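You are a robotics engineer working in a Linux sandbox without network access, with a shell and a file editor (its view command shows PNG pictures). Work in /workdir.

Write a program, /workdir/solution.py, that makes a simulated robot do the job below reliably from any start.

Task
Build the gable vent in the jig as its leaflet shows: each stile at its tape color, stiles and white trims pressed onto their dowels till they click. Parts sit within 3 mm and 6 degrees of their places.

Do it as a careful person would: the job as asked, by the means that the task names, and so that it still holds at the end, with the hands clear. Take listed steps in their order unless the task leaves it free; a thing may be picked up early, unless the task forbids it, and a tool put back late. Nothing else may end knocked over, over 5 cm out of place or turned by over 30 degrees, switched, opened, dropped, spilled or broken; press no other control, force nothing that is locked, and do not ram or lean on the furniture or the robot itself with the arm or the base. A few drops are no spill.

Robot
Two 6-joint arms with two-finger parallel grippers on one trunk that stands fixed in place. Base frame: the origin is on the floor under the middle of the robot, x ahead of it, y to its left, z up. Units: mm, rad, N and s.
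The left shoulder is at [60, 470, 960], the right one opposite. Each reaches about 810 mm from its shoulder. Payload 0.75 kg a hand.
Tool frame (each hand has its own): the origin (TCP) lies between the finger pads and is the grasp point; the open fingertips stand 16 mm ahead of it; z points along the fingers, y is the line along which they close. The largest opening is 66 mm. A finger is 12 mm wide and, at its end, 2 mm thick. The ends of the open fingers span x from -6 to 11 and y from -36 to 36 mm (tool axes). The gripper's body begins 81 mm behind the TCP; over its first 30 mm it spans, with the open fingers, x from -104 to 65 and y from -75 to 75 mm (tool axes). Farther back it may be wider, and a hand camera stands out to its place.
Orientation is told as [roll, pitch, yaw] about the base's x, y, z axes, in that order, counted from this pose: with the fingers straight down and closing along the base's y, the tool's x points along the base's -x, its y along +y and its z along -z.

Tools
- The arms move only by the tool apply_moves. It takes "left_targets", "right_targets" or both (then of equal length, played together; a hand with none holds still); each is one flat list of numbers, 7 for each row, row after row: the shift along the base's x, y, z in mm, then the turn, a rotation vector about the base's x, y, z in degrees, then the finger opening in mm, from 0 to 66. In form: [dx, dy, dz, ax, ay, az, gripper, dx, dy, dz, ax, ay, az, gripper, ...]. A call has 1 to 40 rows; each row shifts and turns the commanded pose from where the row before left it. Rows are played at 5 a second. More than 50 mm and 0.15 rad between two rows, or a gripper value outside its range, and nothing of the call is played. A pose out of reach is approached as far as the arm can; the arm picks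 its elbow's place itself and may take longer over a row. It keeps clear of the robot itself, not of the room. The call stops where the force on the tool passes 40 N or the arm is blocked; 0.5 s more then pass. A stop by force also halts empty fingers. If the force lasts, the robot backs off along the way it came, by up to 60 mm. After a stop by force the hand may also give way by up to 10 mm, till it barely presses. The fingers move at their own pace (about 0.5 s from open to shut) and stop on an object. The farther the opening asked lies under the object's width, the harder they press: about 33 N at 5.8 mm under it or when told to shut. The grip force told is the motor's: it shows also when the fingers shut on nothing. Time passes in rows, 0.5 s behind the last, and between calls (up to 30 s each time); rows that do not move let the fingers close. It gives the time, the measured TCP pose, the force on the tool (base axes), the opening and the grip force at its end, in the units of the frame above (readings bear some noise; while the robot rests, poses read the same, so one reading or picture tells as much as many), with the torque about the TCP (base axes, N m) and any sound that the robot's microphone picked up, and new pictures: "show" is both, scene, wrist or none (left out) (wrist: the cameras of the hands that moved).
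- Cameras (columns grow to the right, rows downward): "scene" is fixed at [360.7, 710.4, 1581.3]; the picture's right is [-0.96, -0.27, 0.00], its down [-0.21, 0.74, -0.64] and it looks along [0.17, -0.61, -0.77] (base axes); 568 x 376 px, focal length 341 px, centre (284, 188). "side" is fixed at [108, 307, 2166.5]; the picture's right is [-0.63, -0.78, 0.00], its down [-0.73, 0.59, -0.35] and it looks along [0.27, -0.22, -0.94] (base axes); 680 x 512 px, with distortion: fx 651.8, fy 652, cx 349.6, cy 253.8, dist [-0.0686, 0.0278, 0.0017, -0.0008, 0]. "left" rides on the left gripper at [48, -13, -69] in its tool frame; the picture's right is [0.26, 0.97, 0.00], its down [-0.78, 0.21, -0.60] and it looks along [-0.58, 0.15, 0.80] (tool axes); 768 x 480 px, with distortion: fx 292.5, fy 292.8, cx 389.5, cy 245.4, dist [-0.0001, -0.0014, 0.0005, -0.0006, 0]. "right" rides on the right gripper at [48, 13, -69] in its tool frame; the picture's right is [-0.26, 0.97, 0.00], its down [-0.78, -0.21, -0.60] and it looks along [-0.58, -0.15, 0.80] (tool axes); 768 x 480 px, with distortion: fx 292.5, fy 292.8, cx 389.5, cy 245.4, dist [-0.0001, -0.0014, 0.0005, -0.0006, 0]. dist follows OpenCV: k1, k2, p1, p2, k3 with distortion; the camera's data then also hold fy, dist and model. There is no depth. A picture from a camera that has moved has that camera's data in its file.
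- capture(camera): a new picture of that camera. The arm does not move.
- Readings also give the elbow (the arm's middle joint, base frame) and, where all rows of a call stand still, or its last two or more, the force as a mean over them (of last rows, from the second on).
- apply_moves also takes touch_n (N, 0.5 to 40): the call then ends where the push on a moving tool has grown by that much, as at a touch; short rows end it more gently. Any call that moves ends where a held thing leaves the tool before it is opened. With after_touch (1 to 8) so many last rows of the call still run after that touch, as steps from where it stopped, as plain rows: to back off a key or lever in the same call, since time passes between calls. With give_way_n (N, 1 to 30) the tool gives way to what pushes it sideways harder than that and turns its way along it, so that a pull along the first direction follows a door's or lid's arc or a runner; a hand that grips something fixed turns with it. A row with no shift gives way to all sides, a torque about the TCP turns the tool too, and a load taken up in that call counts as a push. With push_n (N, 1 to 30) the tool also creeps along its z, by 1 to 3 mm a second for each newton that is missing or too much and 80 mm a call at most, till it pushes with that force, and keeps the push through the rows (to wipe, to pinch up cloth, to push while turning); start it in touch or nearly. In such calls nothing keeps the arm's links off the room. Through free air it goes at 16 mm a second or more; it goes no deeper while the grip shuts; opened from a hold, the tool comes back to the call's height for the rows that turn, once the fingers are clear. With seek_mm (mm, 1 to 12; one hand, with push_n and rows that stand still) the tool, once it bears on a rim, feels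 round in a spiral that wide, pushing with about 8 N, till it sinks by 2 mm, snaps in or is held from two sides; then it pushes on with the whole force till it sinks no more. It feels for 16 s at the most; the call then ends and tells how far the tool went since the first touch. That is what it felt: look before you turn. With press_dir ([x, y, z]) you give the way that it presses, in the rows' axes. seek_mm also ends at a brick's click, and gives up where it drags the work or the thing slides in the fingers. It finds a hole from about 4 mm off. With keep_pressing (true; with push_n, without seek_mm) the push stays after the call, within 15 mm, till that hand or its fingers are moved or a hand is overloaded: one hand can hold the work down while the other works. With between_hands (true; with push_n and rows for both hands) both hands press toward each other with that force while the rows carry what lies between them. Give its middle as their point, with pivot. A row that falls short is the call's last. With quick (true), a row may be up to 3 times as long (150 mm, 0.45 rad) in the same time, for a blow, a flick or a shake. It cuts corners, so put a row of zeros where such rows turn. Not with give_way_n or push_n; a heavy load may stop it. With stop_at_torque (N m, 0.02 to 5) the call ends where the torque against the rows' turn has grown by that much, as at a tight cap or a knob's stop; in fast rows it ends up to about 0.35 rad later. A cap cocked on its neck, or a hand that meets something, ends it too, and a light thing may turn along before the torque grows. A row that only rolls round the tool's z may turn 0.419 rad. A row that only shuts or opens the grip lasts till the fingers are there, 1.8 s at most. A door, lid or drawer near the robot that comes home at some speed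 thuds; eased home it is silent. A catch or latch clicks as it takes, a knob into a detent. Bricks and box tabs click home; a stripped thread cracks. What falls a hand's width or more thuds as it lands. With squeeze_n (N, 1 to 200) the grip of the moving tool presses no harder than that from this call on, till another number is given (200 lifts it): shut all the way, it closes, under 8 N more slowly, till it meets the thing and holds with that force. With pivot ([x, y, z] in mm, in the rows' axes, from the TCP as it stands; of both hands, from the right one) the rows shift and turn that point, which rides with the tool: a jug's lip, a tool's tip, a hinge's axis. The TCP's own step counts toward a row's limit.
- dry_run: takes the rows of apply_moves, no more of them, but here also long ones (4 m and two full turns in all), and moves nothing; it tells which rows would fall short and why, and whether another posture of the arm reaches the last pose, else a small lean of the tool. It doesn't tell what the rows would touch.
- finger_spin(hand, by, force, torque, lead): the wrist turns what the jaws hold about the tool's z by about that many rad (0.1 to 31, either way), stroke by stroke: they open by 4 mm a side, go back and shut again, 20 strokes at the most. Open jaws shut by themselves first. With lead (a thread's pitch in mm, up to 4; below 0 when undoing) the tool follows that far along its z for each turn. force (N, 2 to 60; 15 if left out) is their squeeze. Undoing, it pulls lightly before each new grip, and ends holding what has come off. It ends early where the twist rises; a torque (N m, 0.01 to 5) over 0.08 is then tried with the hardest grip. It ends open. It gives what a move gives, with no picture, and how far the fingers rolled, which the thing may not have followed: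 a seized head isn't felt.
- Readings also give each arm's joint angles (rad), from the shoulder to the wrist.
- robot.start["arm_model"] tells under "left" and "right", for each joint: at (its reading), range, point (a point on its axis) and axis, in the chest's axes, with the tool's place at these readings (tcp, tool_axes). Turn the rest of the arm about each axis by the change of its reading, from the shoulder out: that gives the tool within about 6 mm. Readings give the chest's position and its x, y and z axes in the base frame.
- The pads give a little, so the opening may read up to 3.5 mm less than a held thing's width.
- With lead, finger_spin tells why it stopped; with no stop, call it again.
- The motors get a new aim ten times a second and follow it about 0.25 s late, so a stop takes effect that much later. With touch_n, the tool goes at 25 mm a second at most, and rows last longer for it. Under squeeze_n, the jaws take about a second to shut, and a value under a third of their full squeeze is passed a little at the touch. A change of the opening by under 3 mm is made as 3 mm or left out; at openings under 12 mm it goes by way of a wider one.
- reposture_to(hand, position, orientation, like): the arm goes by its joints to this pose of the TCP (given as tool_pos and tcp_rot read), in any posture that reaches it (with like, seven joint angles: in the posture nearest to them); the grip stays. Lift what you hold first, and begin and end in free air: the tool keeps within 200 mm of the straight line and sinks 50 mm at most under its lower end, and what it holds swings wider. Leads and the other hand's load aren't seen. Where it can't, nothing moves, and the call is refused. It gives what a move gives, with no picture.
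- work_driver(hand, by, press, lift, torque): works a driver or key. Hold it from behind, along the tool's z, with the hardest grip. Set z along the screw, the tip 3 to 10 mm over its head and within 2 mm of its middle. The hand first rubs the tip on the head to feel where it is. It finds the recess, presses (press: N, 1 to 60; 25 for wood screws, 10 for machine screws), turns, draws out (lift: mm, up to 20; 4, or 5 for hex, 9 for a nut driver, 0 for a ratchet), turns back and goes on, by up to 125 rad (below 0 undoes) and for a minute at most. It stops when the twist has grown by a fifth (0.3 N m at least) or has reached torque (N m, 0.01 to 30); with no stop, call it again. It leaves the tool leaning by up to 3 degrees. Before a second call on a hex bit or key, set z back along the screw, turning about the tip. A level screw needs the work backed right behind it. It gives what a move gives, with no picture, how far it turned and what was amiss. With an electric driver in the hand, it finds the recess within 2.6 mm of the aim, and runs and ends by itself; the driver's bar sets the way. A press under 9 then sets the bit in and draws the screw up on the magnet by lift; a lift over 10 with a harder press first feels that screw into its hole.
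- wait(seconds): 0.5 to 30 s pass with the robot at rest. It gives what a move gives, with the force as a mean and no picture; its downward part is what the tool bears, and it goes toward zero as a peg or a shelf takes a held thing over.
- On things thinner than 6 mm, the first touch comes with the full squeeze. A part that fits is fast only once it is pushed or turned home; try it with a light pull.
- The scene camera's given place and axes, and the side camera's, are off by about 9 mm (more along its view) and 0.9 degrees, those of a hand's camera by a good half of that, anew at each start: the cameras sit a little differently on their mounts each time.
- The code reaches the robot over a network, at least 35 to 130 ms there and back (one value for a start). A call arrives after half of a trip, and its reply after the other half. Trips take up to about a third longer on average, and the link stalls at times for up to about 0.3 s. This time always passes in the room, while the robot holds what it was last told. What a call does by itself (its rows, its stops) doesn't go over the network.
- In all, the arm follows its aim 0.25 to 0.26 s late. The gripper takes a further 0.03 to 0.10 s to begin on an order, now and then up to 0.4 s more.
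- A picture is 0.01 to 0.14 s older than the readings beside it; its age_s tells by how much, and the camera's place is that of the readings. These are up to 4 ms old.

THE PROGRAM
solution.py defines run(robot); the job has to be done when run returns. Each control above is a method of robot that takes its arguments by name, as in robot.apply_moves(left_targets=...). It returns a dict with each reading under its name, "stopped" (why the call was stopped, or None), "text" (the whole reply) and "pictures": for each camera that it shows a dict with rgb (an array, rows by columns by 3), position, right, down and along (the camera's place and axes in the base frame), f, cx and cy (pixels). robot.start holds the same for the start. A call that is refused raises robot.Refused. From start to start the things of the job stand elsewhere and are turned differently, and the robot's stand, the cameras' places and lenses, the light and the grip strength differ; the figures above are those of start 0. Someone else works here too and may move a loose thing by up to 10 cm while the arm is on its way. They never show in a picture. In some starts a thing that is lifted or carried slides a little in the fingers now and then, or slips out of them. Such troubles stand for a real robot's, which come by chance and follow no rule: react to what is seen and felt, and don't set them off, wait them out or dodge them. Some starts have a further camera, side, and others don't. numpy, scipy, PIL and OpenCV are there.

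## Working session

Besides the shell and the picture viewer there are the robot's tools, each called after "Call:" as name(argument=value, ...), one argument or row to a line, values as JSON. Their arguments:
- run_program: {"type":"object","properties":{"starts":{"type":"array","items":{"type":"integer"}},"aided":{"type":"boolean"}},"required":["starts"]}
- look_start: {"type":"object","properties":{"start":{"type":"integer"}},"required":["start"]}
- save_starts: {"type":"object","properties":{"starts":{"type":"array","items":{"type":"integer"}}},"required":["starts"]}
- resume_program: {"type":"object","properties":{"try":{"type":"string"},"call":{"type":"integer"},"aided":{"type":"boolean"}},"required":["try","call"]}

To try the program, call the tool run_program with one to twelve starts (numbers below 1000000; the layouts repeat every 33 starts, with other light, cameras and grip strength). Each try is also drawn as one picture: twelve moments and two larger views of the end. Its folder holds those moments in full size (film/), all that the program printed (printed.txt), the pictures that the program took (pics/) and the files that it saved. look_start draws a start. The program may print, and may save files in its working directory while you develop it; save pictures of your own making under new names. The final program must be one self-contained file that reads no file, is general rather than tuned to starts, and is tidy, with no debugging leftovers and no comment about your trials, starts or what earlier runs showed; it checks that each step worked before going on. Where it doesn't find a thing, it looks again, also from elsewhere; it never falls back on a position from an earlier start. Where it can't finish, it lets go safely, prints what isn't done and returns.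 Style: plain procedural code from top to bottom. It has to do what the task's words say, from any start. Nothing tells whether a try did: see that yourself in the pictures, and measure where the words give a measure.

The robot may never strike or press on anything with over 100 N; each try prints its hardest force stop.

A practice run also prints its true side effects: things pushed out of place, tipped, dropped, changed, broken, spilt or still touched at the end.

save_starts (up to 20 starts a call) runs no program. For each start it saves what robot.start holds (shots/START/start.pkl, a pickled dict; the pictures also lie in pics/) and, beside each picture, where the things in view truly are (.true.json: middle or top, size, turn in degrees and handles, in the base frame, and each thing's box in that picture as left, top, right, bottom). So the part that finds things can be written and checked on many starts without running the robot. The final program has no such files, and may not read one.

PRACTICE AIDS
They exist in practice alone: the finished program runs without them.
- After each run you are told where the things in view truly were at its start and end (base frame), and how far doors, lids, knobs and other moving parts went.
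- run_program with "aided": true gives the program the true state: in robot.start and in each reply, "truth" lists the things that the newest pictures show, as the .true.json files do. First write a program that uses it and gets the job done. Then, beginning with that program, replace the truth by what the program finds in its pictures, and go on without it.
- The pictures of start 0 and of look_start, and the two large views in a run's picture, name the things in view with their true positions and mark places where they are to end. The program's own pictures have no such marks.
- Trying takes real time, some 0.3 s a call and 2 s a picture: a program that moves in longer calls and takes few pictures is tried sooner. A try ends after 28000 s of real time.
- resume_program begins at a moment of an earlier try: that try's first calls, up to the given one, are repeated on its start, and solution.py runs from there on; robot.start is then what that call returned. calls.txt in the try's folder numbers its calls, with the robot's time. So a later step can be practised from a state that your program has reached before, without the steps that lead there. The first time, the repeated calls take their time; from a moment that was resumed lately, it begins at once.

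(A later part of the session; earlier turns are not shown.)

```bash
cd /workdir && cat dev/p8_plan.py
```

```text
# ---------------------------------------------------------------- where the parts go

def make_seat(kind, T, depth, clicks=False):
    """A place in the frame's axes. The part goes in along its own z, and is guided over the last `depth` mm."""
    return Bag(kind=kind, T=T, depth=depth, clicks=clicks, part=None, tries=0, snaps=0, pushes=0)


def leaflet_steps():
    """The seats, step by step; within a step the ones that others would hinder come first."""
    top, across = FRAME_H + STILE_H, spin(EZ, 90)
    slot = shift(0, 0, FRAME_H) @ spin(EY, -SLAT_LEAN) @ shift(0, 0, 4 * np.tan(np.radians(SLAT_LEAN))) @ across
    return [
        [make_seat(kind, shift(0, y, FRAME_H), 14.0, True) for kind, y in (("green stile", 79), ("blue stile", -79))],
        [make_seat("end board", shift(x, 0, FRAME_H) @ across, STILE_H) for x in (END_SLOT_X, -END_SLOT_X)],
        [make_seat("slat", shift(x, 0, 0) @ slot, 57.5) for x in SLOT_X[::-1]],
        [make_seat("long trim", shift(0, y, top), DOWEL_H, True) for y in (DOWEL_Y, -DOWEL_Y)],
        [make_seat("short trim", shift(x, 0, top) @ across, DOWEL_H, True) for x in (END_SLOT_X, -END_SLOT_X)]]


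def twins(kind):
    """Turns after which a part looks and fits the same."""
    middle = (SHAPES[kind].lo + SHAPES[kind].hi) / 2
    axes = [] if "stile" in kind else [EX, EY, EZ] if kind == "slat" else [EZ]
    return [np.eye(4)] + [shift(middle) @ spin(axis, 180) @ shift(-middle) for axis in axes]


# ---------------------------------------------------------------- ways to hold a part

def grasp_at(tip, approach, closing, width, cost):
    """The grasp with the fingertips at a point, and the same with the hand turned round."""
    return [(pose(np.column_stack([np.cross(y, approach), y, approach]), tip - FINGER_TIP * approach), width, cost)
            for y in (closing, -closing)]


def face_grasps(shape, closing, angles, step):
    """Grasps on two opposite faces; `closing` is the part's axis between them."""
    size, middle, up = shape.hi - shape.lo, (shape.lo + shape.hi) / 2, 3 - closing
    weight = 4.5e-6 * size.prod()
    rows = []
    for angle in np.radians(angles):
        approach = np.sin(angle) * EX - np.cos(angle) * np.eye(3)[up]
        for depth in (28.0, 17.0) if size[up] > 40 and np.cos(angle) > 0.5 and closing == 1 else (min(28.0, size[up] - 4),):
            rise = -np.cos(angle) * (depth - size[up] / 2)
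            length = min(30.0, (size[up] / 2 - rise * np.sign(np.cos(angle))) / max(abs(np.cos(angle)), 0.01))
            for x in np.arange(-6, 7) * step:
                tip = middle + (x + 0.5 * length * approach[0]) * EX + rise * np.eye(3)[up]
                strain = weight * abs(x) / (5.5 * length + 44)
                if max(abs(tip[0]), abs(x) + 0.5 * length * abs(approach[0])) < size[0] / 2 - 7 and strain < 0.9:
                    cost = 8 * strain ** 2 + abs(x) / 80 + (30 - length) / 20 + 0.6 * (depth < 20)
                    rows += grasp_at(tip, approach, np.eye(3)[closing], size[closing], cost)
    return rows


def dowel_grasps(shape):
    """Grasps on a dowel, which leave the hand free to lean any way."""
    rows = []
    for lo, hi in shape.boxes[1:]:
        for bearing in np.radians(np.arange(0, 360, 15)):
            for lean in np.radians([35, 50, 62]):
                level = np.array([np.cos(bearing), np.sin(bearing), 0])
                approach = np.sin(lean) * level - np.cos(lean) * EZ
                tip = np.r_[(lo + hi)[:2] / 2, lo[2] + 1.5 + 5 * np.sin(lean)] + 4 * level
                strain = 4.5e-6 * (shape.hi - shape.lo).prod() * abs(tip[0]) * (abs(level[0]) / 60 + 1 / 260)
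                if strain < 0.9:
                    rows += grasp_at(tip, approach, np.cross(EZ, level), 6.0, 5 + 8 * strain ** 2)
    return rows


def make_grasps(kind):
    shape = SHAPES[kind]
    step = 20.0 if shape.hi[0] > 100 else 18.0
    rows = face_grasps(shape, 1, list(range(-70, 71, 10)) + [90, -90, 120, -120, 150, -150, 180], step)
    rows += [(T, width, cost + 1) for T, width, cost in face_grasps(shape, 2, range(0, 360, 30), 2 * step)]
    rows += dowel_grasps(shape)
    T, width, cost = (np.array(column) for column in zip(*rows))
    keep = box_clearance(placed_balls(T, BODY_BALLS), boxes_of([make_body(kind)])) > 6
    return Bag(T=T[keep], width=width[keep], cost=cost[keep], penalty=np.zeros((2, keep.sum())), passes=None)


def grasp_distances(grasps, T):
    return (np.linalg.norm(grasps.T[:, :3, 3] - T[:3, 3], axis=1)
            + 50 * np.linalg.norm(grasps.T[:, :3, :3] - T[:3, :3], axis=(1, 2)))


def grasps_of(world, kind):
    if kind not in world.grasps:
        world.grasps[kind] = make_grasps(kind)
    return world.grasps[kind]


# ---------------------------------------------------------------- planning the way from hand to hand

FINGER_GAP = 4.0
BACK_OFF = 45.0


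def posture_cost(q, slack):
    """Joints near their ends cost, and so does a stretched elbow, at which the arm is hard to steer."""
    room = leeway(q)
    cost = 2.5 * ramp(-room, -0.22, 0) ** 2 + ramp(np.abs(q[..., 3]), 1.2, 2.9) + 1.5 * ramp(-q[..., 2], -0.95, -0.42)
    return np.where(room > -slack, cost, np.inf)


def reach_cost(arm, tools, *others, slack=0.0):
    """Joint readings and cost for tool poses from which the tool also has to glide to the other poses."""
    q = joints_for(arm, tools)
    cost = posture_cost(q, slack)
    for other in others:
        beside = joints_for(arm, other)
        cost = np.where(np.abs(beside - q).max(-1) < 0.7, np.maximum(cost, posture_cost(beside, slack)), np.inf)
    return q, cost


def hand_room(world, arm, q, openings, but):
    """Room round the empty hand and its arm; the hand's body counts as a little larger than it is."""
    room = np.zeros(len(q))
    for opening in np.unique(openings):
        hand = np.vstack([finger_balls(opening), BODY_BALLS + (0, 0, 0, 5)])
        for rows in np.array_split(np.flatnonzero(openings == opening), len(q) // 1500 + 1):
            room[rows] = room_clearance(world, arm_balls(arm, q[rows], hand), but) if len(rows) else 0
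    return room


def raised(tools, height):
    """Tool poses moved upwards without moving across the pads."""
    closing = tools[..., :3, 1]
    moved = tools.copy()
    moved[..., :3, 3] += height * unit(EZ - closing * closing[..., 2:])
    return moved


def resting_costs(world, arm, part, poses, tight=False):
    """Cost of each grasp for taking the part up from, or setting it down at, each of these poses.

    A tight grasp, on the way to which the fingers may brush something, is a last resort."""
    grasps = grasps_of(world, part.kind)
    tools = np.array(poses)[:, None] @ grasps.T
    q, cost = reach_cost(arm, tools, raised(tools, 40), tools @ shift(0, 0, -BACK_OFF))
    ok = np.isfinite(cost) & (tools[..., 2, 2] < -0.2) & (np.abs(tools[..., 2, 1]) < 0.6)
    openings = np.broadcast_to(np.minimum(grasps.width + 2 * FINGER_GAP, WIDE_OPEN), ok.shape)
    room, least = np.full(ok.shape, np.inf), -3.0 if tight else 0.3
    for height in (0, 14, 30):
        room[ok] = np.minimum(room[ok], hand_room(world, arm, joints_for(arm, raised(tools[ok], height)), openings[ok], [part]))
        ok &= room > least
    return np.where(ok, cost + 1.5 * ramp(-room, -2.2, 0) + (room < 0.3) * (50 + 3 * ramp(-room, 0, 3)), np.inf)


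def entries(seat):
    """The ways to leave a part in its seat, as (tilt, height, cost).

    A long part that no hand can hold level over its dowels is hung on their tips, tilted towards the robot."""
    heights = (1.0, 4.0) if seat.clicks else np.arange(2, seat.depth - 18, 6)
    tilts = {"long trim": (6, 12, 18, 24), "green stile": (6, 12), "blue stile": (6, 12)}.get(seat.kind, ())
    return ([(0, h, 2.5 * h / seat.depth) for h in heights]
            + [(side * t, seat.depth - 5.0, 3 + t / 5) for t in tilts for side in (-1, 1)])


def tilted(world, seat, tilt):
    return world.frame.T @ seat.T @ shift(0, 0, seat.depth) @ spin(EX, tilt) @ shift(0, 0, -seat.depth)


def seating_costs(world, arm, part, seat, grasps, slack=0.0):
    """For each grasp: the cost of seating the part, with the twin and tilt to use and the height at which to let go."""
    best = Bag(cost=np.full(len(grasps.T), np.inf), entry=np.zeros((len(grasps.T), 3)))
    for k, twin in enumerate(twins(part.kind)):
        for tilt, height, extra in entries(seat):
            place = tilted(world, seat, tilt)
            tools, over = (place @ shift(0, 0, h) @ twin @ grasps.T for h in (height, seat.depth + 10))
            q, cost = reach_cost(arm, tools, over, tools @ shift(0, 0, -BACK_OFF), slack=slack)
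            rows = np.flatnonzero((cost + extra < best.cost) & (tools[:, :3, 2] @ place[:3, 2] < 3 * slack - 0.2))
            room = hand_room(world, arm, q[rows], grasps.width[rows] + 6, [part])
            cost[rows] += extra + 4 * ramp(-room, -1, 1)
            rows = rows[(room > 1 - 80 * slack) & (cost[rows] < best.cost[rows])]
            best.cost[rows], best.entry[rows] = cost[rows], (k, tilt, height)
    return best


def rough_hand(opening):
    fingers = [(0, side * (opening / 2 + 0.18 * (FINGER_TIP - z)), z, 6 + 0.24 * (FINGER_TIP - z))
               for side in (-1, 1) for z in (10, -4, -22, -46)]
    return np.vstack([fingers, BODY_BALLS[[0, 2, 4, 5, 7, 9, 10, 12]] + (0, 0, 0, 8)])


def as_seated(world, poses):
    """Which of these poses are about level and lie along the frame."""
    return (poses[:, 2, 2] > 0.99) & (poses[:, :3, 0] @ world.frame.T[:3, 0] > 0.93)


def find_passes(world, kind):
    """Which left grasp can take over from which right one, and at which poses of the part."""
    grasps, count = grasps_of(world, kind), 700
    x = world.frame.T[0, 3]
    poses = np.tile(np.eye(4), (count, 1, 1))
    poses[:, :3, :3] = Rotation.from_quat(world.dice.normal(size=(count, 4))).as_matrix()
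    poses[::10, :3, :3] = world.frame.T[:3, :3] @ turns(2, world.dice.uniform(-0.3, 0.3, count // 10))
    poses[:, :3, 3] = world.dice.uniform((x - 90, -120, 880), (x + 20, 120, 990), (count, 3))
    poses = poses @ shift(-(SHAPES[kind].lo + SHAPES[kind].hi) / 2)
    poses = poses[placed_balls(poses, part_balls(SHAPES[kind]))[..., 2].min(1) > 850]
    tools = poses[:, None] @ grasps.T
    usable = (carry_tools(tools, -120)[..., 2] > 890) & (as_seated(world, poses)[:, None] | ~may_swivel(kind, grasps.width))
    fits = [usable & (leeway(joints_for(arm, tools)) > 0.12) for arm in world.arms]
    ways = fits[0].T.astype(np.float32) @ fits[1].astype(np.float32)
    hands = np.array([placed_balls(T, rough_hand(min(w + 20, WIDE_OPEN))) for T, w in zip(grasps.T, grasps.width)], np.float32)
    hands[..., :3] -= hands[..., :3].mean((0, 1))
    room = np.full(ways.shape, -1.0)
    for i in range(len(hands)):
        room[i, ways[i] > 1] = ball_clearance(hands[ways[i] > 1], hands[i]) if (ways[i] > 1).any() else []
    return Bag(poses=poses, fits=fits, cost=np.where(room > 6, 3 + 3 / np.maximum(ways, 1) + ramp(-room, -16, -6), np.inf))


def carry_tools(tools, z):
    return tools[..., :3, 3] + z * tools[..., :3, 2]


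def free_places(world, part, rests, count):
    """Poses in which the part could be set down on the table, clear of everything."""
    x, balls = world.frame.T[0, 3], part_balls(part.shape)
    poses = np.array([flat(x + dx, y, 0, yaw) @ rest for rest in rests
                      for dx in (-80, -20, 40) for y in range(-540, 541, 60) for yaw in range(0, 360, 30)])
    spots = placed_balls(poses, balls)
    good = (box_clearance(spots, boxes_of(standing(world, [part]))) > 22) & (spots[..., 0].min(1) > table_edge(world))
    return world.dice.permutation(poses[good])[:count]


def plan_ways(world, part, seat, by_table):
    """For each arm and grasp: what it costs to get the part seated from there, directly or after a change of grasp."""
    grasps = grasps_of(world, part.kind)
    if grasps.passes is None:
        grasps.passes = find_passes(world, part.kind)
    holding = grasps.cost + grasps.penalty
    direct = np.array([seating_costs(world, arm, part, seat, grasps).cost for arm in world.arms]) + 2 * holding
    ways = Bag(cost=direct.copy(), holding=holding, regrasp=np.full(holding.shape, np.inf),
               move=np.full(holding.shape, "", object), choice=np.zeros(holding.shape, int))

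    def offer(a, move, costs):
        total = costs.min(1) + holding[a]
        better = total < ways.regrasp[a]
        ways.regrasp[a, better], ways.move[a, better], ways.choice[a, better] = total[better], move, costs.argmin(1)[better]
        ways.cost[a] = np.minimum(direct[a], ways.regrasp[a])

    ways.places = free_places(world, part, resting_poses(part.kind)[:1], 260) if by_table else []
    resting = [resting_costs(world, arm, part, ways.places) for arm in world.arms] if len(ways.places) else None
    for _ in range(3):
        offer(0, "pass", grasps.passes.cost + ways.cost[1])
        offer(1, "pass", grasps.passes.cost.T + ways.cost[0])
        if resting is not None:
            onward = np.min([(resting[a] + ways.cost[a]).min(1) for a in (0, 1)], 0)
            for a in (0, 1):
                offer(a, "set down", resting[a].T + onward + 4)
    return ways


def above_table(part):
    """The part's pose, lifted if it was measured as lying lower than the table."""
    return shift(0, 0, max(0, TABLE_Z - corners_of(part)[:, 2].min())) @ part.T


def skewed_poses(part):
    """The part's pose and, with their costs, poses into which closing fingers would turn it on the table."""
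    free = part.rack is None and "stile" not in part.kind and corners_of(part)[:, 2].max() < TABLE_Z + 24
    skews = (0, -14, 14, -27, 27) if free else (0,)
    centre = middle_of(part)
    return [shift(centre) @ spin(EZ, skew) @ shift(-centre) @ above_table(part) for skew in skews], np.abs(skews) / 4.0


def plan_pick(world, parts, ways):
    """The cheapest way to take up one of the parts."""
    best = Bag(cost=np.inf)
    for part in parts:
        poses, extra = skewed_poses(part)
        for a, arm in enumerate(world.arms):
            costs = resting_costs(world, arm, part, poses, True) + ways.cost[a] + extra[:, None]
            k, g = np.unravel_index(np.argmin(costs), costs.shape)
            if costs[k, g] < best.cost:
                best = Bag(step="pick up", cost=costs[k, g], part=part, arm=arm, grasp=g, skew=heading(poses[k] @ inv(part.T)))
    return best
```

```bash
cd /workdir && sed -n 1,330p dev/p9_handle.py
```

```text
# ---------------------------------------------------------------- taking, passing and setting down

def holder(world, part):
    return next((arm for arm in world.arms if arm.held is part), None)


def grasp_in_hand(world, arm):
    """The planned grasp that is nearest to how the part sits in the hand."""
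    return int(np.argmin(grasp_distances(grasps_of(world, arm.held.kind), inv(arm.hold))))


def firmly_held(arm):
    """Whether enough of the pads' length is still on the part."""
    line = carry(inv(arm.hold), np.arange(FINGER_TIP - 0.5, -14, -1)[:, None] * EZ)
    shape = arm.held.shape
    return arm.width < 7 or ((line > shape.lo) & (line < shape.hi)).all(1).sum() > (7 if "trim" in arm.held.kind else 13)


def best_opening(world, arm, part, tool, width, widest=12):
    """The opening that leaves the fingers most room between the part and its neighbours."""
    gaps = np.arange(3.0, widest + 1)
    openings = np.minimum(width + 2 * gaps, WIDE_OPEN)
    others = boxes_of(standing(world, [part]))
    room = [box_clearance(placed_balls(tool, finger_balls(opening)), others) for opening in openings]
    gaps = np.minimum(gaps, 3 + 0.6 / (abs(tool[2, 1]) + 0.01))
    return openings[np.argmax(np.minimum(gaps, np.array(room) + 1.5) + 0.01 * gaps)]


def close_on(world, arm, part, grasp, width):
    set_grip(world, arm, 0)
    print("      closed", arm.side, round(arm.opening, 1), "of", width, "squeeze", arm.squeeze)  #dev
    if not width - 4 < arm.opening < width + 2.5:
        set_grip(world, arm, width + 16)
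        raise Setback("the fingers did not close on the %s" % part.kind)
    arm.held, arm.hold, arm.width, arm.unseen, arm.misses = part, inv(grasp), width, 0, 0
    part.T = tool_at(arm) @ arm.hold


def let_go(world, arm, up=0.0):
    """Opens the hand and draws it back."""
    part, arm.held = arm.held, None
    set_grip(world, arm, best_opening(world, arm, part, tool_at(arm), arm.width, 8))
    glide(world, arm, shift(0, 0, up) @ tool_at(arm) @ shift(0, 0, -BACK_OFF), pace=8)


def see_resting(world, part, views):
    """Checks that a part still rests where it was thought to, and measures it there."""
    start = part.T
    if part.rack is not None:
        load = [part] + [p for p in world.parts if p.rack is part.rack and p is not part]
        starts = [(b, b.T) for b in load + [part.rack]]
        seen = fit_rack(world, part.rack, load, views, COARSE)[0] > 0.55
    else:
        starts = [(part, start)]
        prior = dict(sigma=(6, 6, 2, 1.5, 1.5, 3), axes=start[:3, :3].T)
        seen = fit_from(world, part, [start], views, prior) > 0.5
    print("      resting", part.kind, err6(part.T, start), seen)  #dev
    if not seen:
        for body, T in starts:
            body.T = T
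        part.astray = True
        raise Setback("the %s is no longer where it was" % part.kind)


def pick_up(world, plan):
    arm, part, grasps = plan.arm, plan.part, grasps_of(world, plan.part.kind)
    grasp, width = grasps.T[plan.grasp], grasps.width[plan.grasp]

    def tool():
        return shift(middle_of(part)) @ spin(EZ, plan.skew) @ shift(-middle_of(part)) @ part.T @ grasp

    arm.grip = WIDE_OPEN
    make_room(world, arm, [tool()])
    side_view = go_and_look(world, arm, part, distances=(150, 280))
    see_resting(world, part, [side_view])
    travel(world, arm, raised(tool(), 42) @ shift(0, 0, -15))
    views = [take_view(world, arm), side_view]
    see_resting(world, part, views)
    if is_upside_down(views, part):
        part.T = part.T @ shift(0, 0, part.shape.hi[2]) @ spin(EX, 180)
        raise Setback("the %s lies with its holes the other way" % part.kind)
    arm.grip = WIDE_OPEN if abs(plan.skew) > 1 else best_opening(world, arm, part, tool(), width)
    hover(world, arm, raised(tool(), 33) @ shift(0, 0, -5), 1.5)
    part.astray = True
    glide(world, arm, tool(), pace=6)
    if settle(world, arm, tool(), 1.3, 3) > 6:
        raise Setback("the hand does not get round the %s" % part.kind)
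    close_on(world, arm, part, grasp, width)
    part.rack, part.astray = None, False
    glide(world, arm, raised(tool_at(arm), 42) if part.way_out is None else shift(part.way_out) @ tool_at(arm), pace=5)
    part.way_out = None


def passing_pose(world, giver, taker, grasp, width, opening):
    """A pose of the held part at which the other hand can take it with this grasp, or None."""
    part, passes = giver.held, grasps_of(world, giver.held.kind).passes
    poses, best = passes.poses, None
    for spread in (1.0, 0.5, 0.0):
        given, taken = poses @ inv(giver.hold), poses @ grasp
        q1, cost1 = reach_cost(giver, given, given @ shift(0, 0, -BACK_OFF))
        q2, cost2 = reach_cost(taker, taken, taken @ shift(0, 0, -BACK_OFF - 20))
        lever = poses[:, :2, 3] - given[:, :2, 3]
        cost = cost1 + cost2 + (poses[:, 2, 3] - 880) / 150 + np.linalg.norm(lever, axis=1) / 100
        if may_swivel(part.kind, min(width, giver.width)):
            cost[~as_seated(world, poses)] = np.inf
        good = []
        for k in np.argsort(cost)[:min(25, np.isfinite(cost).sum())]:
            balls1, balls2 = own_balls(giver, q1[k]), arm_balls(taker, q2[k], hand_balls(opening))
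            links = min(ball_clearance(balls1[-6:], balls2), ball_clearance(balls2[-6:], balls1))
            if min(room_clearance(world, np.vstack([balls1, balls2])) - 15, links) > 15 and poses[k, 0, 3] > world.frame.T[0, 3] - 110:
                good.append(poses[k])
        if not good:
            return best
        best = good[0]
        poses = np.array([best] + [nudged(T, spread * world.dice.normal(0, (25, 25, 25, 0.25, 0.25, 0.25)), T[:3, 3])
                                   for T in good[:4] for _ in range(80)])
    return best


def pass_over(world, giver, index):
    part, taker, grasps = giver.held, other_arm(world, giver), grasps_of(world, giver.held.kind)
    grasp, width = grasps.T[index], grasps.width[index]
    opening = min(width + 22, WIDE_OPEN)
    place = passing_pose(world, giver, taker, grasp, width, opening)
    if place is None:
        raise Setback("no room to pass the %s over" % part.kind)
    travel(world, giver, place @ inv(giver.hold))
    taker.grip = WIDE_OPEN
    own_view = take_view(world, giver)
    side_view = go_and_look(world, taker, part, [own_view], distances=(140, 260))
    see_held(world, giver, [side_view, own_view])
    taker.grip = max(opening, 45)
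    travel(world, taker, part.T @ grasp @ shift(0, 0, -BACK_OFF - 20))
    see_held(world, giver, [take_view(world, taker), side_view, take_view(world, giver)])
    target = part.T @ grasp
    if ball_clearance(placed_balls(target, hand_balls(opening)), placed_balls(tool_at(giver), hand_balls(giver.opening))) < 3:
        raise Setback("the hands would meet")
    taker.grip = opening
    hover(world, taker, target @ shift(0, 0, -34), 2.0)
    glide(world, taker, target, pace=7)
    settle(world, taker, target, 1.2, 4)
    close_on(world, taker, part, grasp, width)
    let_go(world, giver)
    glide(world, giver, tool_at(giver) @ shift(0, 0, -20))


def set_down(world, arm, place):
    part = arm.held
    travel(world, arm, shift(0, 0, 35) @ place @ inv(arm.hold))
    own_view = take_view(world, arm)
    see_held(world, arm, [own_view, go_and_look(world, other_arm(world, arm), part, [own_view], distances=(150, 450))])
    hover(world, arm, shift(0, 0, 8) @ place @ inv(arm.hold), 1.5)
    glide(world, arm, shift(0, 0, -1.5) @ place @ inv(arm.hold), pace=3, learn=0)
    part.T, arm.hold = place, inv(tool_at(arm)) @ place
    let_go(world, arm, 20)


def lay_down(world, arm):
    """Lowers the held part onto a free spot of the table, however it sits in the hand, and lets go."""
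    part = arm.held
    rests = [on_table(part.kind, spin(EX, roll)) for roll in (0, 90, 180, 270)]
    tools = shift(0, 0, 28) @ free_places(world, part, rests, 3000) @ inv(arm.hold)
    q, cost = reach_cost(arm, tools, shift(0, 0, 40) @ tools, tools @ shift(0, 0, -BACK_OFF))
    rows = np.flatnonzero(np.isfinite(cost))
    room = np.minimum(hand_room(world, arm, q[rows], np.full(len(rows), min(arm.width + 12, WIDE_OPEN)), [part]), 30)
    if not (room > 0).any():
        raise Setback("no place to lay the %s down" % part.kind)
    best = np.argmin(np.where(room > 0, cost[rows] - room, np.inf))
    travel(world, arm, shift(0, 0, 40) @ tools[rows[best]])
    send(world, arm, [shift(0, 0, -down) @ arm.aim for down in np.arange(4, 42 + room[best], 4)], touch_n=12)
    part.astray = True
    let_go(world, arm, 20)


def fingertip_poses(world, way, count):
    """Tool poses, leaning this way and that, that put the shut fingertips on the origin from against `way`."""
    z = unit(way + world.dice.normal(0, 0.6, (count, 3)))
    x = unit(np.cross(world.dice.normal(size=(count, 3)), z))
    tools = np.tile(np.eye(4), (count, 1, 1))
    tools[:, :3, :3] = np.stack([x, np.cross(z, x), z], -1)
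    tools[:, :3, 3] = -FINGER_TIP * z - way * (5 * np.abs(x @ way))[:, None]
    return tools[z @ way > 0.45]


def shoves(part):
    """Pushes on the sides of a lying part: where the fingertips meet it, and the part's moves along the way."""
    middle, along = middle_of(part), unit(part.T[:3, 0] * (1, 1, 0))
    across, corners = np.cross(EZ, along), corners_of(part)
    half, thick = np.ptp(corners @ along) / 2, np.ptp(corners @ across) / 2

    def foot(spot, way):
        """A point just outside the part's side, a little over its underside there."""
        line = spot + 6 * way + np.arange(-80.0, 40)[:, None] * EZ
        local = carry(inv(part.T), line)
        within = ((local > part.shape.lo) & (local < part.shape.hi)).all(1)
        return np.r_[spot[:2], line[within, 2].min(initial=middle[2]) + 3] - 3 * way

    options = []
    for side in (-1, 1):
        for far in (20, 35, 50, 70, 95, 125, 160):
            steps = np.r_[-14, np.linspace(0, far, 6)]
            for way, reach in ((side * along, half), (side * across, thick)):
                options.append(Bag(at=foot(middle - reach * way, way), far=far, moves=[shift(s * way) for s in steps]))
            for x in (-0.75 * half, 0.75 * half) if far < half else ():
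                lever = x + half * half / (3 * x)
                pivot = middle + (x - lever) * along
                options.append(Bag(at=foot(middle + x * along - side * thick * across, side * across), far=far, moves=[
                    shift(pivot) @ spin(EZ, np.degrees(side * s / lever)) @ shift(-pivot) for s in steps]))
    return options


def plan_shove(world, part, ways):
    """The best push that brings a part to where a hand can grasp it, or at least to a freer or nearer place."""
    start, others, best = above_table(part), boxes_of(standing(world, [part])), Bag(cost=np.inf)
    options = shoves(make_body(part.kind, start))
    ends = [option.moves[-1] @ start for option in options]
    gains = np.min([(resting_costs(world, arm, part, ends) + ways.cost[a]).min(1) for a, arm in enumerate(world.arms)], 0)
    for option, gain in zip(options, gains):
        poses = np.array(option.moves[1:]) @ start
        room = box_clearance(placed_balls(poses, part_balls(part.shape)), others)
        away = np.min([np.linalg.norm(poses[:, :2, 3] - arm.shoulder[:2], axis=1) for arm in world.arms], 0)
        hindrance = np.maximum(30 - room, 0) + np.maximum(away - 560, 0) / 5
        gain = min(gain, 100 + hindrance[-1] if hindrance[-1] < hindrance[0] - 4 else np.inf) + option.far / 20
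        if gain >= best.cost or room.min() < min(room[0], 4) - 2 or poses[-1, 0, 3] < min(table_edge(world) + 45, start[0, 3]):
            continue
        tips = fingertip_poses(world, -EZ, 800)
        tools = np.array([shift(carry(move, option.at)) @ tips for move in option.moves])
        for arm in world.arms:
            q, cost = reach_cost(arm, tools[3], *tools[[0, -1]], *(shift(0, 0, 40) @ tools[[0, -1]]))
            rows = np.flatnonzero(gain + cost < best.cost)
            for step, but in [(tools[0], []), (shift(0, 0, 25) @ tools[0], [])] + [(step, [part]) for step in tools[1:]]:
                rows = rows[hand_room(world, arm, joints_for(arm, step[rows]), np.zeros(len(rows)), but) > 1.5]
            if len(rows):
                k = rows[np.argmin(cost[rows] + 3 * tips[rows, 2, 2])]
                best = Bag(step="shove", cost=gain + cost[k], arm=arm, part=part, tools=tools[:, k], start=start, move=option.moves[-1])
    return best


def shove(world, plan):
    arm, part = plan.arm, plan.part
    print("  shove", arm.side, plan.cost, middle_of(part), heading(part.T), "->", (plan.move @ plan.start)[:3, 3], heading(plan.move @ plan.start))  #dev
    arm.grip = WIDE_OPEN
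    make_room(world, arm, plan.tools)
    views = [go_and_look(world, arm, part, distances=(130, 220))]
    see_resting(world, part, [go_and_look(world, arm, part, views, distances=(130, 220))] + views)
    tools = shift(part.T[:3, 3] - plan.start[:3, 3]) @ plan.tools
    arm.grip = 0
    travel(world, arm, shift(0, 0, 40) @ tools[0])
    hover(world, arm, tools[0], 1.5, pace=5)
    part.astray = True
    glide(world, arm, *tools[1:], pace=4)
    part.T = plan.move @ part.T
    clear = tools[-1].copy()
    clear[:3, 3] += 6 * unit(tools[-2, :3, 3] - clear[:3, 3])
    glide(world, arm, clear, shift(0, 0, 45) @ clear, pace=6)
    find_again(world, part)


# ---------------------------------------------------------------- putting parts in

def offsets_from(place, part):
    """How far the two ends of a part are from where they belong, in the seat's axes."""
    ends = np.array([(-0.7, 0, 0), (0.7, 0, 0)]) * part.shape.hi
    return carry(inv(place) @ part.T, ends) - ends


def tipping_in(place, part, rim, end):
    """Poses that lead one end of a board into its slot, push it to the slot's back and then lower the other end."""
    half = part.shape.hi[0]
    middle = SLOT_BACK - half
    steps = ((3, 3, 6), (3, -8, 6), (-2.5, -8, 6), (-2.5, -9, 0), (middle, -10, 0), (middle, -20, 0))
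    return np.array([place @ shift(end * (SLOT_BACK - back), 0, rim + up) @ spin(EY, end * tilt) @ shift(-end * half, 0, 0)
                     for back, up, tilt in steps])


def put_in(world, arm, seat, twin, tilt, release):
    """Guides the held part into its seat and lets go of it there."""
    part, observer, place, rim = arm.held, other_arm(world, arm), tilted(world, seat, tilt), seat.depth
    print("      entry", twin, tilt, release)  #dev
    arm.hold, arm.misses = arm.hold @ inv(twins(seat.kind)[int(twin)]), arm.misses + 1
    seat.snaps, seat.tries = world.snaps, seat.tries + 1
    deepest = rim - part.shape.hi[1] * np.sin(np.radians(abs(tilt)))
    way_in = np.array([place @ shift(0, 0, rim + up) for up in (2.5, -min(6, deepest + 2.5))])
    if not seat.clicks:
        way_in = max((tipping_in(place, part, rim, end) for end in (1, -1)),
                     key=lambda poses: leeway(joints_for(arm, poses @ inv(arm.hold))).min())

    def tool(height):
        return place @ shift(0, 0, height) @ inv(arm.hold)

    def above(distance):
        return shift(distance * place[:3, 2]) @ way_in[0] @ inv(arm.hold)

    def look():
        see_held(world, arm, [take_view(world, arm), take_view(world, observer)], built(world))
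        print("      seen at", offsets_from(place, part).round(1).ravel())  #dev
        return offsets_from(place, part)

    def entered(offsets):
        depth, aside = rim - offsets[:, 2].max(), np.abs(offsets[:, :2]).max()
        if not seat.clicks:
            return depth > 9 and aside < 3
        return (depth > 2.8 and aside < 5.5) or (depth > deepest / 2 - 0.3 and aside < 2.2)

    make_room(world, arm, [above(0), tool(release)])
    travel(world, arm, above(22))
    settle(world, arm, above(22), 2.0, 2)
    arm.claims = list(joints_for(arm, np.array([above(0), tool(release), tool(release) @ shift(0, 0, -BACK_OFF)])))
    observer.grip = WIDE_OPEN
    own_view = take_view(world, arm)
    see_held(world, arm, [own_view, go_and_look(world, observer, part, [own_view], built(world), (185, 320))], built(world))
    drift = np.zeros(3)
    for reach in (2.5, 3.0, 3.5, 4.5):
        if leeway(joints_for(arm, tool(release))) < -0.04 or (not firmly_held(arm) and seat.tries < 3):
            raise Setback("the %s has shifted in the hand" % part.kind)
        hover(world, arm, above(4), pace=5)
        look()
        settle(world, arm, above(0), 0.9, 5)
        part.way_out = 32 * place[:3, 2]
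        glide(world, arm, *(shift(-place[:3, :3] @ drift) @ way_in[1:] @ inv(arm.hold)), pace=2.5, learn=0)
        print("      felt", offsets_from(place, part).round(1).ravel(), arm.force)  #dev
        offsets = look()
        drift = np.clip(drift + 0.5 * seat.clicks * offsets.mean(0) * (1, 1, 0), -1.5, 1.5)
        if seat.clicks and abs(tilt) < 15 and not entered(offsets):
            send(world, arm, [arm.aim] * 2, push_n=6, seek_mm=reach, press_dir=(-place[:3, 2]).tolist())
            offsets = look()
        if entered(offsets):
            if not seat.clicks:
```

```bash
cd /workdir && sed -n 331,620p dev/p9_handle.py; cat dev/x6.py dev/x12.py dev/xlib.py dev/ev.sh dev/sm.sh dev/rs.sh dev/mk.sh
```

```text
                glide(world, arm, tool(max(release, offsets[:, 2].min())), tool(release), pace=4, learn=0)
            elif not tilt and offsets[:, 2].min() > release + 1:
                glide(world, arm, shift((release - offsets[:, 2].mean()) * place[:3, 2]) @ tool_at(arm), pace=3, learn=0)
            seat.part, part.way_out, arm.claims = part, (rim + 10) * place[:3, 2], []
            let_go(world, arm)
            return
        glide(world, arm, shift((rim + 14 - offsets[:, 2].min()) * place[:3, 2]) @ tool_at(arm), pace=4, learn=0)
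        part.way_out = None
    raise Setback("the %s does not go in" % part.kind)


def pushing_pose(world, part, point, way):
    """The cost, arm and tool pose that best put shut fingertips on a point, to push along `way`."""
    tools, best = shift(point) @ fingertip_poses(world, way, 2500), (np.inf, None, None)
    x, z = tools[:, :3, 0], tools[:, :3, 2]
    for arm in world.arms:
        q, cost = reach_cost(arm, tools, shift(-30 * way) @ tools, shift(12 * way) @ tools)
        cost += 6 * (1 - z @ way) + 2 * np.abs(x @ way) + 0.25 * np.abs(q - arm.q).max(1)
        rows = np.flatnonzero(np.isfinite(cost))
        rows = rows[hand_room(world, arm, q[rows], np.zeros(len(rows)), [part]) > 1.5]
        if len(rows) and cost[rows].min() < best[0]:
            best = cost[rows].min(), arm, tools[rows[np.argmin(cost[rows])]]
    return best


def push(world, seat, wished, force):
    """Pushes on the part's top towards its seat, as near the wished place along it as a hand can."""
    part, place = seat.part, world.frame.T @ seat.T
    y, way = {"blue stile": -3, "green stile": 3}.get(part.kind, 0), -place[:3, 2]
    options, roll = [], (inv(place) @ part.T)[2, 1]
    y += 11 * np.sign(roll) * (abs(roll) > 0.1 and "trim" in part.kind)
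    for x in wished + np.array([0, -28, 28, -56, 56] if part.shape.hi[0] > 100 else [0, -12, 12]):
        if abs(x) < part.shape.hi[0] - 15:
            cost, arm, tool = pushing_pose(world, part, carry(part.T, (x, y, part.shape.hi[2])), way)
            options.append(Bag(cost=cost + abs(x - wished) / 25, arm=arm, tool=tool, x=x))
    best = min(options, key=lambda option: option.cost)
    if best.arm is None:
        raise Setback("the %s cannot be reached for pressing" % part.kind)
    arm, tool = best.arm, best.tool
    print("      push at", best.x, "cost", round(best.cost, 1), "lean", round(np.degrees(np.arccos(tool[:3, 2] @ way))))  #dev
    arm.grip, seat.pushes = 0, seat.pushes + 1
    make_room(world, arm, [tool, shift(offsets_from(place, part)[:, 2].max() * way) @ tool])
    travel(world, arm, shift(-26 * way) @ tool)
    hover(world, arm, shift(-5 * way) @ tool)
    for level, rows in ((4, 6), (force, 12), (1, 8)):
        stopped = send(world, arm, [arm.aim] * rows, push_n=level, give_way_n=2, press_dir=way.tolist())
        print("      press", arm.side, level, arm.force, err6(tool_at(arm) @ shift(0, 0, 16), tool @ shift(0, 0, 16)), (carry_tools(tool_at(arm), 16) - carry_tools(tool, 16)).round(1))  #dev
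        if stopped:
            break
    glide(world, arm, shift(-30 * way) @ tool, pace=6, learn=0)


def see_seated(world, seat, arms):
    """Measures a part that was let go in its seat. Gives the offsets of its ends."""
    part, place = seat.part, world.frame.T @ seat.T
    last, part.T, views = part.T, place, []
    for arm in arms:
        arm.grip = WIDE_OPEN
        views.append(go_and_look(world, arm, part, views, built(world, part), (120, 260)))
    starts = [place, last] + [place @ shift(0, 0, h) for h in np.arange(6, seat.depth + 1, 7)]
    if fit_from(world, part, starts, views, dict(sigma=(2, 2, 4, 3, 3, 1.5)), built(world, part), 0.75) < 0.42:
        seat.part, part.T, part.placed, part.astray = None, last, False, True
        raise Setback("the %s is not seen in its seat" % part.kind)
    print("      seated at", offsets_from(place, part).round(1).ravel(), err6(part.T, place)[3:])  #dev
    return offsets_from(place, part)


def drive_home(world, seat):
    """Pushes a part that is in its seat till it is all the way down and, if it is one that clicks, has clicked."""
    part = seat.part
    reach = {"end board": 55, "slat": 45, "short trim": 30}.get(part.kind, 65)
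    level = gap(part.T, world.frame.T @ seat.T)[1] < 4
    if seat.clicks and level and world.snaps == seat.snaps and not seat.pushes:
        push(world, seat, 0, 26)
    for attempt, force in enumerate((30, 30, 30, 30, 0) if seat.clicks else (6, 10, 14, 18, 0)):
        offsets = see_seated(world, seat, world.arms)
        heights = offsets[:, 2]
        if np.abs(offsets[:, :2]).max() > (3.0 if seat.clicks else 6.0) or heights.max() > seat.depth - (0.5 if seat.clicks else 1.5):
            break
        if heights.max() < 1.6 and (not seat.clicks or world.snaps > seat.snaps):
            part.T, part.placed = world.frame.T @ seat.T, True
            return
        if force:
            end = np.sign(heights[1] - heights[0]) if np.ptp(heights) > 1.5 else (0, 1, -1)[seat.pushes % 3]
            push(world, seat, end * reach, force)
    seat.part, seat.pushes, part.placed = None, 0, False
    raise Setback("the %s is not home" % part.kind)


# ---------------------------------------------------------------- after a setback

def back_off(world, arm):
    """Takes a hand that is close to something away from it."""
    here = tool_at(arm)
    ways = [shift(0, 0, up) @ here @ shift(0, 0, -back) for up, back in ((0, 50), (25, 35), (50, 0))]
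    if arm.held is not None:
        ways = ways if arm.held.way_out is None else [shift(arm.held.way_out) @ here]
        arm.held.way_out = None
    if clearance(world, arm, arm.q) < 12:
        paths = joints_for(arm, np.array([between(here, T, (0.15, 0.3, 0.6, 1)) for T in ways]))
        room = np.minimum(clearance(world, arm, paths), 15).sum(1) + 100 * np.minimum(leeway(paths).min(1), 0)
        glide(world, arm, ways[np.argmax(room)], pace=5, learn=0)
    arm.unsure = True


def look_round(world, spot):
    """Pictures of a spot on the table from several sides."""
    arm = world.arms[int(spot[1] < world.frame.T[1, 3])]
    side, target = 1 if arm.side == "left" else -1, np.r_[spot[:2], TABLE_Z + 20]
    park(world, other_arm(world, arm))
    arm.grip = WIDE_OPEN
    return [look_from(world, arm, target, target + (x, side * y, 330)) for x, y in ((-20, 10), (-150, -50), (-60, 150), (-40, -130))]


def search_again(world, part, views, area):
    """Moves a part, or its whole rack, to where the views show it. Gives whether they do."""
    if part.rack is not None:
        rest = [p for p in world.parts if p.rack is part.rack]
        if search_rack(world, part.rack, rest + [part], views, area):
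            return True
        if len(rest) > 1:
            search_rack(world, part.rack, rest, views, area)
    dump_search(world, part, views, area)  #dev
    matches = search_part(world, part.kind, views, area, resting_poses(part.kind)) + search_tumbled(world, part.kind, views)
    if matches:
        part.T, part.rack, part.way_out = max(matches, key=lambda m: m[0])[1], None, None
    return bool(matches)


def find_again(world, part):
    """Looks for a part that has gone astray: near where it was, then all over the table."""
    spot = middle_of(part)
    x, y = world.frame.T[:2, 3]
    caution = make_zone((230, 1000, -800, 800, 700, 805), (x - 110, x + 110, y - 160, y + 160, 700, 850))
    world.parts = [p for p in world.parts if p is not part]
    world.fixtures.append(caution)
    try:
        views = look_round(world, spot)
        found = search_again(world, part, views, np.repeat(spot[:2], 2) + (-170, 170, -170, 170))
        for shuffle in (0.0, 1.0):
            if not found:
                views += sum((survey(world, arm, shuffle) for arm in world.arms if arm.held is None), [])
                found = search_again(world, part, views, TABLE_AREA)
        part.astray = not found
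        print("   again", part.kind, found, middle_of(part), heading(part.T))  #dev
    finally:
        world.parts.append(part)
        world.fixtures = [b for b in world.fixtures if b is not caution]


def recover(world, seat):
    """Brings the hands clear, makes the grasp that failed dearer and looks for what has gone astray."""
    grasps = grasps_of(world, seat.kind)
    for arm, index in world.trying:
        grasps.penalty[world.arms.index(arm), grasp_distances(grasps, grasps.T[index]) < 25] += 1.0
    world.trying = []
    for arm in world.arms:
        arm.claims = []
    for arm in sorted(world.arms, key=lambda a: a.held is not None):
        back_off(world, arm)
    for arm in world.arms:
        if arm.held is not None and arm.unseen > 2:
            lay_down(world, arm)
    for part in list(world.parts):
        if part.astray and part is not seat.part and holder(world, part) is None:
            find_again(world, part)
    if all(p.placed for p in world.parts if p.kind == seat.kind):
        find_all(world, survey(world, world.arms[0], 1.0) + survey(world, world.arms[1], 1.0))


# ---------------------------------------------------------------- the job

MOST_SETBACKS = 14


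def plan_taking(world, parts, seat):
    """The plan for a part that lies about: to take it up, or first to shove it."""
    for by_table in (False, True):
        ways = plan_ways(world, parts[0], seat, by_table)
        plan = plan_pick(world, parts, ways)
        if plan.cost < 11:
            break
    shoving = [plan_shove(world, part, ways) for part in parts if plan.cost > 45 and part.rack is None]
    return min([plan] + shoving, key=lambda p: p.cost)


def plan_holding(world, arm, seat):
    """The plan for the part in the hand: to put it in as it is held, or first to change the grasp."""
    at = world.arms.index(arm), grasp_in_hand(world, arm)
    seating = seating_costs(world, arm, arm.held, seat, Bag(T=inv(arm.hold)[None], width=np.array([arm.width])), 0.03)
    for by_table in (False, True):
        ways = plan_ways(world, arm.held, seat, by_table)
        direct = seating.cost[0] + 2 * ways.holding[at] + 5 * arm.misses ** 2 + 20 * (not firmly_held(arm))
        if min(direct, ways.regrasp[at]) < 11:
            break
    plan = Bag(cost=min(direct, ways.regrasp[at]), arm=arm, grasp=at[1], entry=seating.entry[0], choice=ways.choice[at], places=ways.places)
    plan.step = "put in" if direct <= ways.regrasp[at] else ways.move[at]
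    return plan


def next_move(world, seat):
    """Does the next thing that brings a part towards the seat."""
    if seat.part is not None:
        return drive_home(world, seat)
    parts = [p for p in world.parts if p.kind == seat.kind and not p.placed and not p.astray]
    arm = next((a for a in world.arms if a.held is not None), None)
    if arm is None and not parts:
        raise Setback("no %s is found" % seat.kind)
    plan = plan_taking(world, parts, seat) if arm is None else plan_holding(world, arm, seat)
    if not np.isfinite(plan.cost):
        if arm is not None:
            lay_down(world, arm)
        raise Setback("no way found to bring the %s to its seat" % seat.kind)
    if plan.step == "shove":
        return shove(world, plan)
    print("  plan", seat.kind, plan.arm.side, gtxt(grasps_of(world, seat.kind), plan.grasp), round(plan.cost, 1), plan.step, world.robot.n)  #dev
    world.trying = [(other_arm(world, arm), plan.choice) if plan.step == "pass" else (plan.arm, plan.grasp)]
    if plan.step == "pick up":
        pick_up(world, plan)
    elif plan.step == "put in":
        put_in(world, arm, seat, *plan.entry)
    elif plan.step == "pass":
        pass_over(world, arm, plan.choice)
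    else:
        set_down(world, arm, plan.places[plan.choice])


def fill(world, seat):
    """Gets a part into the seat, whatever goes wrong on the way. Gives whether that worked."""
    grasps_of(world, seat.kind).penalty[:] = 0
    troubled, setbacks = False, 0
    for _ in range(60):
        if seat.part is not None and seat.part.placed:
            return True
        try:
            if troubled:
                recover(world, seat)
                troubled = False
            next_move(world, seat)
        except (Setback, world.robot.Refused) as trouble:
            print("%s: %s" % (seat.kind, trouble))
            print("SETBACK", world.robot.n, world.n, truth_now(world, seat.kind))  #dev
            troubled, setbacks = True, setbacks + 1
            if setbacks > MOST_SETBACKS:
                break
    return False


def get_to_know(world):
    """Finds the frame, measures both arms against it and finds all the parts."""
    left, right = world.arms
    stand = make_zone((-400, 180, -620, 620, 500, 875), *[(-10, 130, y - 70, y + 70, 800, 1010) for y in (-470, 470)])
    world.fixtures = [stand, make_zone((230, 1000, -800, 800, 700, 830), (640, 1000, -450, 450, 700, 1020))]
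    park(world, right)
    if not (find_frame(world, left) or find_frame(world, right)):
        raise Setback("the frame was not found")
    x, y = world.frame.T[:2, 3]
    behind = make_zone((x + 170, 1000, y - 400, y + 400, 700, 880), (x + 215, 1000, y - 400, y + 400, 700, 1020))
    over_table = make_zone((230, 1000, -800, 800, 700, 810))
    world.fixtures = [stand, world.frame, behind, over_table]
    views = []
    for count, arm in enumerate(world.arms):
        park(world, other_arm(world, arm))
        views += learn_arm(world, arm, world.arms[:count + 1]) + survey(world, arm)
    for _ in range(3):
        refresh(views)
        if find_all(world, views):
            break
        views += survey(world, left, 1.0) + survey(world, right, 1.0)
    leaflet_seen = any(b.kind == "leaflet" for b in world.fixtures)
    world.fixtures = [b for b in world.fixtures if b is not over_table and not (leaflet_seen and b is behind)]


def finish(world):
    """Lays down what a hand still holds and draws both arms back."""
    for arm in sorted(world.arms, key=lambda a: a.held is None):
        for action in (back_off, lay_down, lay_down, park):
            try:
                if action is not lay_down or arm.held is not None:
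                    action(world, arm)
            except (Setback, world.robot.Refused) as trouble:
                print("%s arm: %s" % (arm.side, trouble))


def make_world(robot):
    return Bag(robot=robot, arms=[make_arm(side, robot.start) for side in ("left", "right")],
               frame=make_body("frame"), fixtures=[], parts=[], grasps={}, trying=[], snaps=0, dice=np.random.default_rng(0))
def main(world):
    if not RESUME:
        get_to_know(world); mark(world,'known')
    for k,seat in enumerate([s for st in world.steps for s in st]):
        if not fill(world,seat): builtins.print('GAVE UP',k,seat.kind); break
        mark(world,f'seat{k}')
    else: builtins.print('DONE')
    finish(world)
_swing=swing
def swing(world,arm,goal):
    if arm.held is not None and arm.held.kind not in world.drops and world.luck.random()<0.55:
        world.drops.add(arm.held.kind)
        f=min(1.0,world.luck.uniform(0.1,1.3)); _swing(world,arm,arm.q+f*(goal-arm.q))
        print('DROP',arm.held.kind,middle_of(arm.held),round(f,2))
        set_grip(world,arm,arm.width+14); set_grip(world,arm,0)
    _swing(world,arm,goal)
def main(world):
    world.drops=set()
    get_to_know(world); mark(world,'known')
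    world.luck=np.random.default_rng(int(abs(world.arms[0].errors[0])*1e6))
    for k,seat in enumerate([s for st in world.steps for s in st]):
        if not fill(world,seat): builtins.print('GAVE UP',k,seat.kind); break
        mark(world,f'seat{k}')
    else: builtins.print('DONE')
    finish(world)

# ================= development helpers
import pickle, time, builtins
_LOG=open('log.txt','w',buffering=1)
def print(*a): builtins.print(*a,file=_LOG)
np.set_printoptions(precision=2, suppress=True, linewidth=200)
NAMES={'screen frame':'frame','blue taped stile':'blue stile','green taped stile':'green stile','cedar slat':'slat','slat rack':'rack','gable vent leaflet':'leaflet'}
def truth_list(t): return t['things'] if isinstance(t,dict) else t
def dev_world(robot):
    world=make_world(robot); world.log=[]; world.n=0; world.steps=leaflet_steps()
    world.truth=truth_list(robot.start['truth']) if robot.start.get('truth') else None
    world.note=make_note(world)
    return world
def dump(world,name):
    w=Bag(**{k:v for k,v in vars(world).items() if k not in('robot','note')}); w.grasps={}
    pickle.dump(w,open(name,'wb'))
def overlay(view, res=None, bodies=(), sc=1.0, crop=None):
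    im=view.rgb[:,:,::-1].copy()
    im=np.where(view.free[...,None]>0.99,im,im//2+np.array([40,0,0],np.uint8))
    im=cv2.resize(im,None,fx=sc,fy=sc,interpolation=cv2.INTER_CUBIC)
    es=[e for e in res.edges if e.view is view] if res is not None else [visible_edges(view,b,bodies) for b in bodies]
    for e in es:
        if not len(e.at): continue
        px=project(view,view.T,carry(e.body.T,e.at))[0]
        hit=getattr(e,'hit',np.ones(len(px)))
        for p,hh in zip(px,hit):
            q=(p+0.5)*sc-0.5
            cv2.circle(im,(int(q[0]*16),int(q[1]*16)),int(16*0.8),(255,255,0) if hh>0.12 else (255,0,255),-1,cv2.LINE_AA,4)
    if crop: im=im[int(crop[1]*sc):int(crop[3]*sc),int(crop[0]*sc):int(crop[2]*sc)]
    return im

import re
RESUME=None
class Counting:
    def __init__(s,r): s.r=r; s.n=0; s.start=r.start; s.Refused=r.Refused
    def __getattr__(s,k):
        def f(**kw):
            s.n+=1; r=getattr(s.r,k)(**kw)
            x=[l for l in r.get('text','').split('\n') if l and not re.match(r'(time|left_|right_|chest|left joints|right joints|truth)',l)] if k not in('capture','dry_run') else []
            if x: print('  >>',s.n,' | '.join(x)[:260])
            return r
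        return f
def mark(world,name):
    world.calls=world.robot.n; dump(world,name+'.pkl'); print('MARK',name,world.calls)
def make_note(world):
    def note(name,view,result,*more):
        world.n+=1
        print('  ',world.n,name,*[m if isinstance(m,str) else np.round(m,2) for m in more])
        cv2.imwrite(f'v{world.n:03d}_{name}.jpg',overlay(view,result))
    return note
def run(robot):
    robot=Counting(robot)
    if RESUME:
        world=pickle.load(open('/workdir/runs/'+RESUME+'.pkl','rb')); world.robot=robot; robot.n=world.calls; world.note=make_note(world)
    else: world=dev_world(robot)
    try: main(world)
    except Exception:
        import traceback; print(traceback.format_exc(limit=-4)); builtins.print('EXCEPTION')
    dump(world,'world.pkl')
def part_of(world,kind,k=0): return [p for p in world.parts if p.kind==kind][k]
def err6(A,B): D=inv(B)@A; return np.r_[D[:3,3],np.degrees(rotvec(D))].round(1)
def truth_now(world,kind):
    r=world.robot.capture(camera='scene')
    return [(np.round(t['centre']).tolist(),round(t['yaw']),np.round(t['foot_top_z']).tolist()) for t in truth_list(r.get('truth') or []) if NAMES.get(t['name'],t['name'])==kind]
def save_view(v,name): pickle.dump(dict(rgb=v.rgb,T=v.T,free=v.free>0.5,side=v.arm.side,q=v.q,lens=v.arm.lens,opening=v.opening),open(name+'.pkl','wb'))
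def xviews(world,arm,c,dist,tilts,n,name,sight=False):
    Q=view_points(world,arm,np.array(c,float),dist,tilts,3000); E=(tool_at(arm,Q)@arm.mount)[:,:3,3]; chosen=[0]
    for k in range(n-1): chosen.append(np.argmax(np.linalg.norm(E[:,None]-E[chosen],axis=2).min(1)))
    for k,i in enumerate(chosen):
        try: travel(world,arm,tool_at(arm,Q[i]))
        except Setback as e: print('skip',e); continue
        save_view(take_view(world,arm),f'{name}{k:02d}')
def dump_fit(world,part,starts,views,prior,anchors):
    B=[part,*anchors]+[b for b in standing(world,[part,*anchors]) if b.solid]
    pickle.dump(dict(bodies=[(b.kind,b.T) for b in B],anchors=len(anchors),starts=starts,prior=prior,views=[dict(rgb=cv2.imencode('.png',v.rgb)[1],T=v.T,free=np.packbits(v.free>0.5),side=v.arm.side,q=v.q,lens=v.arm.lens,opening=v.opening) for v in views]),open(f'f{world.n+1:03d}.pkl','wb'))
def gtxt(G,g):
    T=G.T[g]; tip=carry(T,(0,0,8)); return f"w{G.width[g]:.0f}x{tip[0]:.0f}a{np.degrees(np.arctan2(T[0,2],-T[2,2])):.0f}"
def seats(): return [(s.kind,s.T) for st in leaflet_steps() for s in st]
def pack(v): return dict(rgb=cv2.imencode('.png',v.rgb)[1],T=v.T,free=np.packbits(v.free>0.5),side=v.arm.side,q=v.q,lens=v.arm.lens,opening=v.opening)
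def dump_search(world,part,views,area):
    pickle.dump(dict(bodies=[(b.kind,b.T) for b in [part]+[b for b in standing(world) if b.solid]],area=area,truth=truth_now(world,part.kind),views=[pack(v) for v in views]),open(f's{world.n+1:03d}.pkl','wb'))
#!/bin/bash
# events of a run: ev.sh NNN_startS [first line] [count] [width]
grep -v " fit \| search \| spot \| sight \| rack \[" /workdir/runs/$1/log.txt | awk '/MARK known/{p=1} p' | grep -v "hold change\|resting.*True\|holes\|closed\|slip guess\|press\|felt\|guess\|seen at\|seated at\|entry\|push at\|heard: snap\|first touch" | awk '/^SETBACK/{print "   @",$2,$3,(ENVIRON["T"]?substr($0,index($0,"[")):"");next}{print}' | cut -c1-${4:-125} | uniq | tail -n +${2:-1} | head -${3:-70}
#!/bin/bash
# summary of runs NNN
for d in /workdir/runs/$1_*; do echo "== $(basename $d): $(grep -c 'MARK seat' $d/log.txt) seated; $(cat $d/printed.txt | tail -1 | cut -c1-80)"; grep -B1 "^SETBACK" $d/log.txt | grep -v "^--" | cut -c1-${2:-150} | awk '/^SETBACK/{print "   ",prev,"@",$2,$3;next}{prev=$0}'; grep -A12 Traceback $d/log.txt | tail -4 | cut -c1-200; done
#!/bin/bash
# usage: rs.sh NNN_startS/mark main.py   (mark "-" = no resume)
cd /workdir; dev/mk.sh dev/xlib.py $2
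if [ "$1" != "-" ]; then sed -i "s#^RESUME=None#RESUME='$1'#" solution.py; grep "MARK $(basename $1) " runs/$(dirname $1)/log.txt; fi
#!/bin/bash
# usage: mk.sh files...  -> solution.py from the parts plus the given development files
cd /workdir; cat dev/p[0-9]_*.py "$@" > solution.py; python3 -c "import ast;ast.parse(open('solution.py').read())"
```

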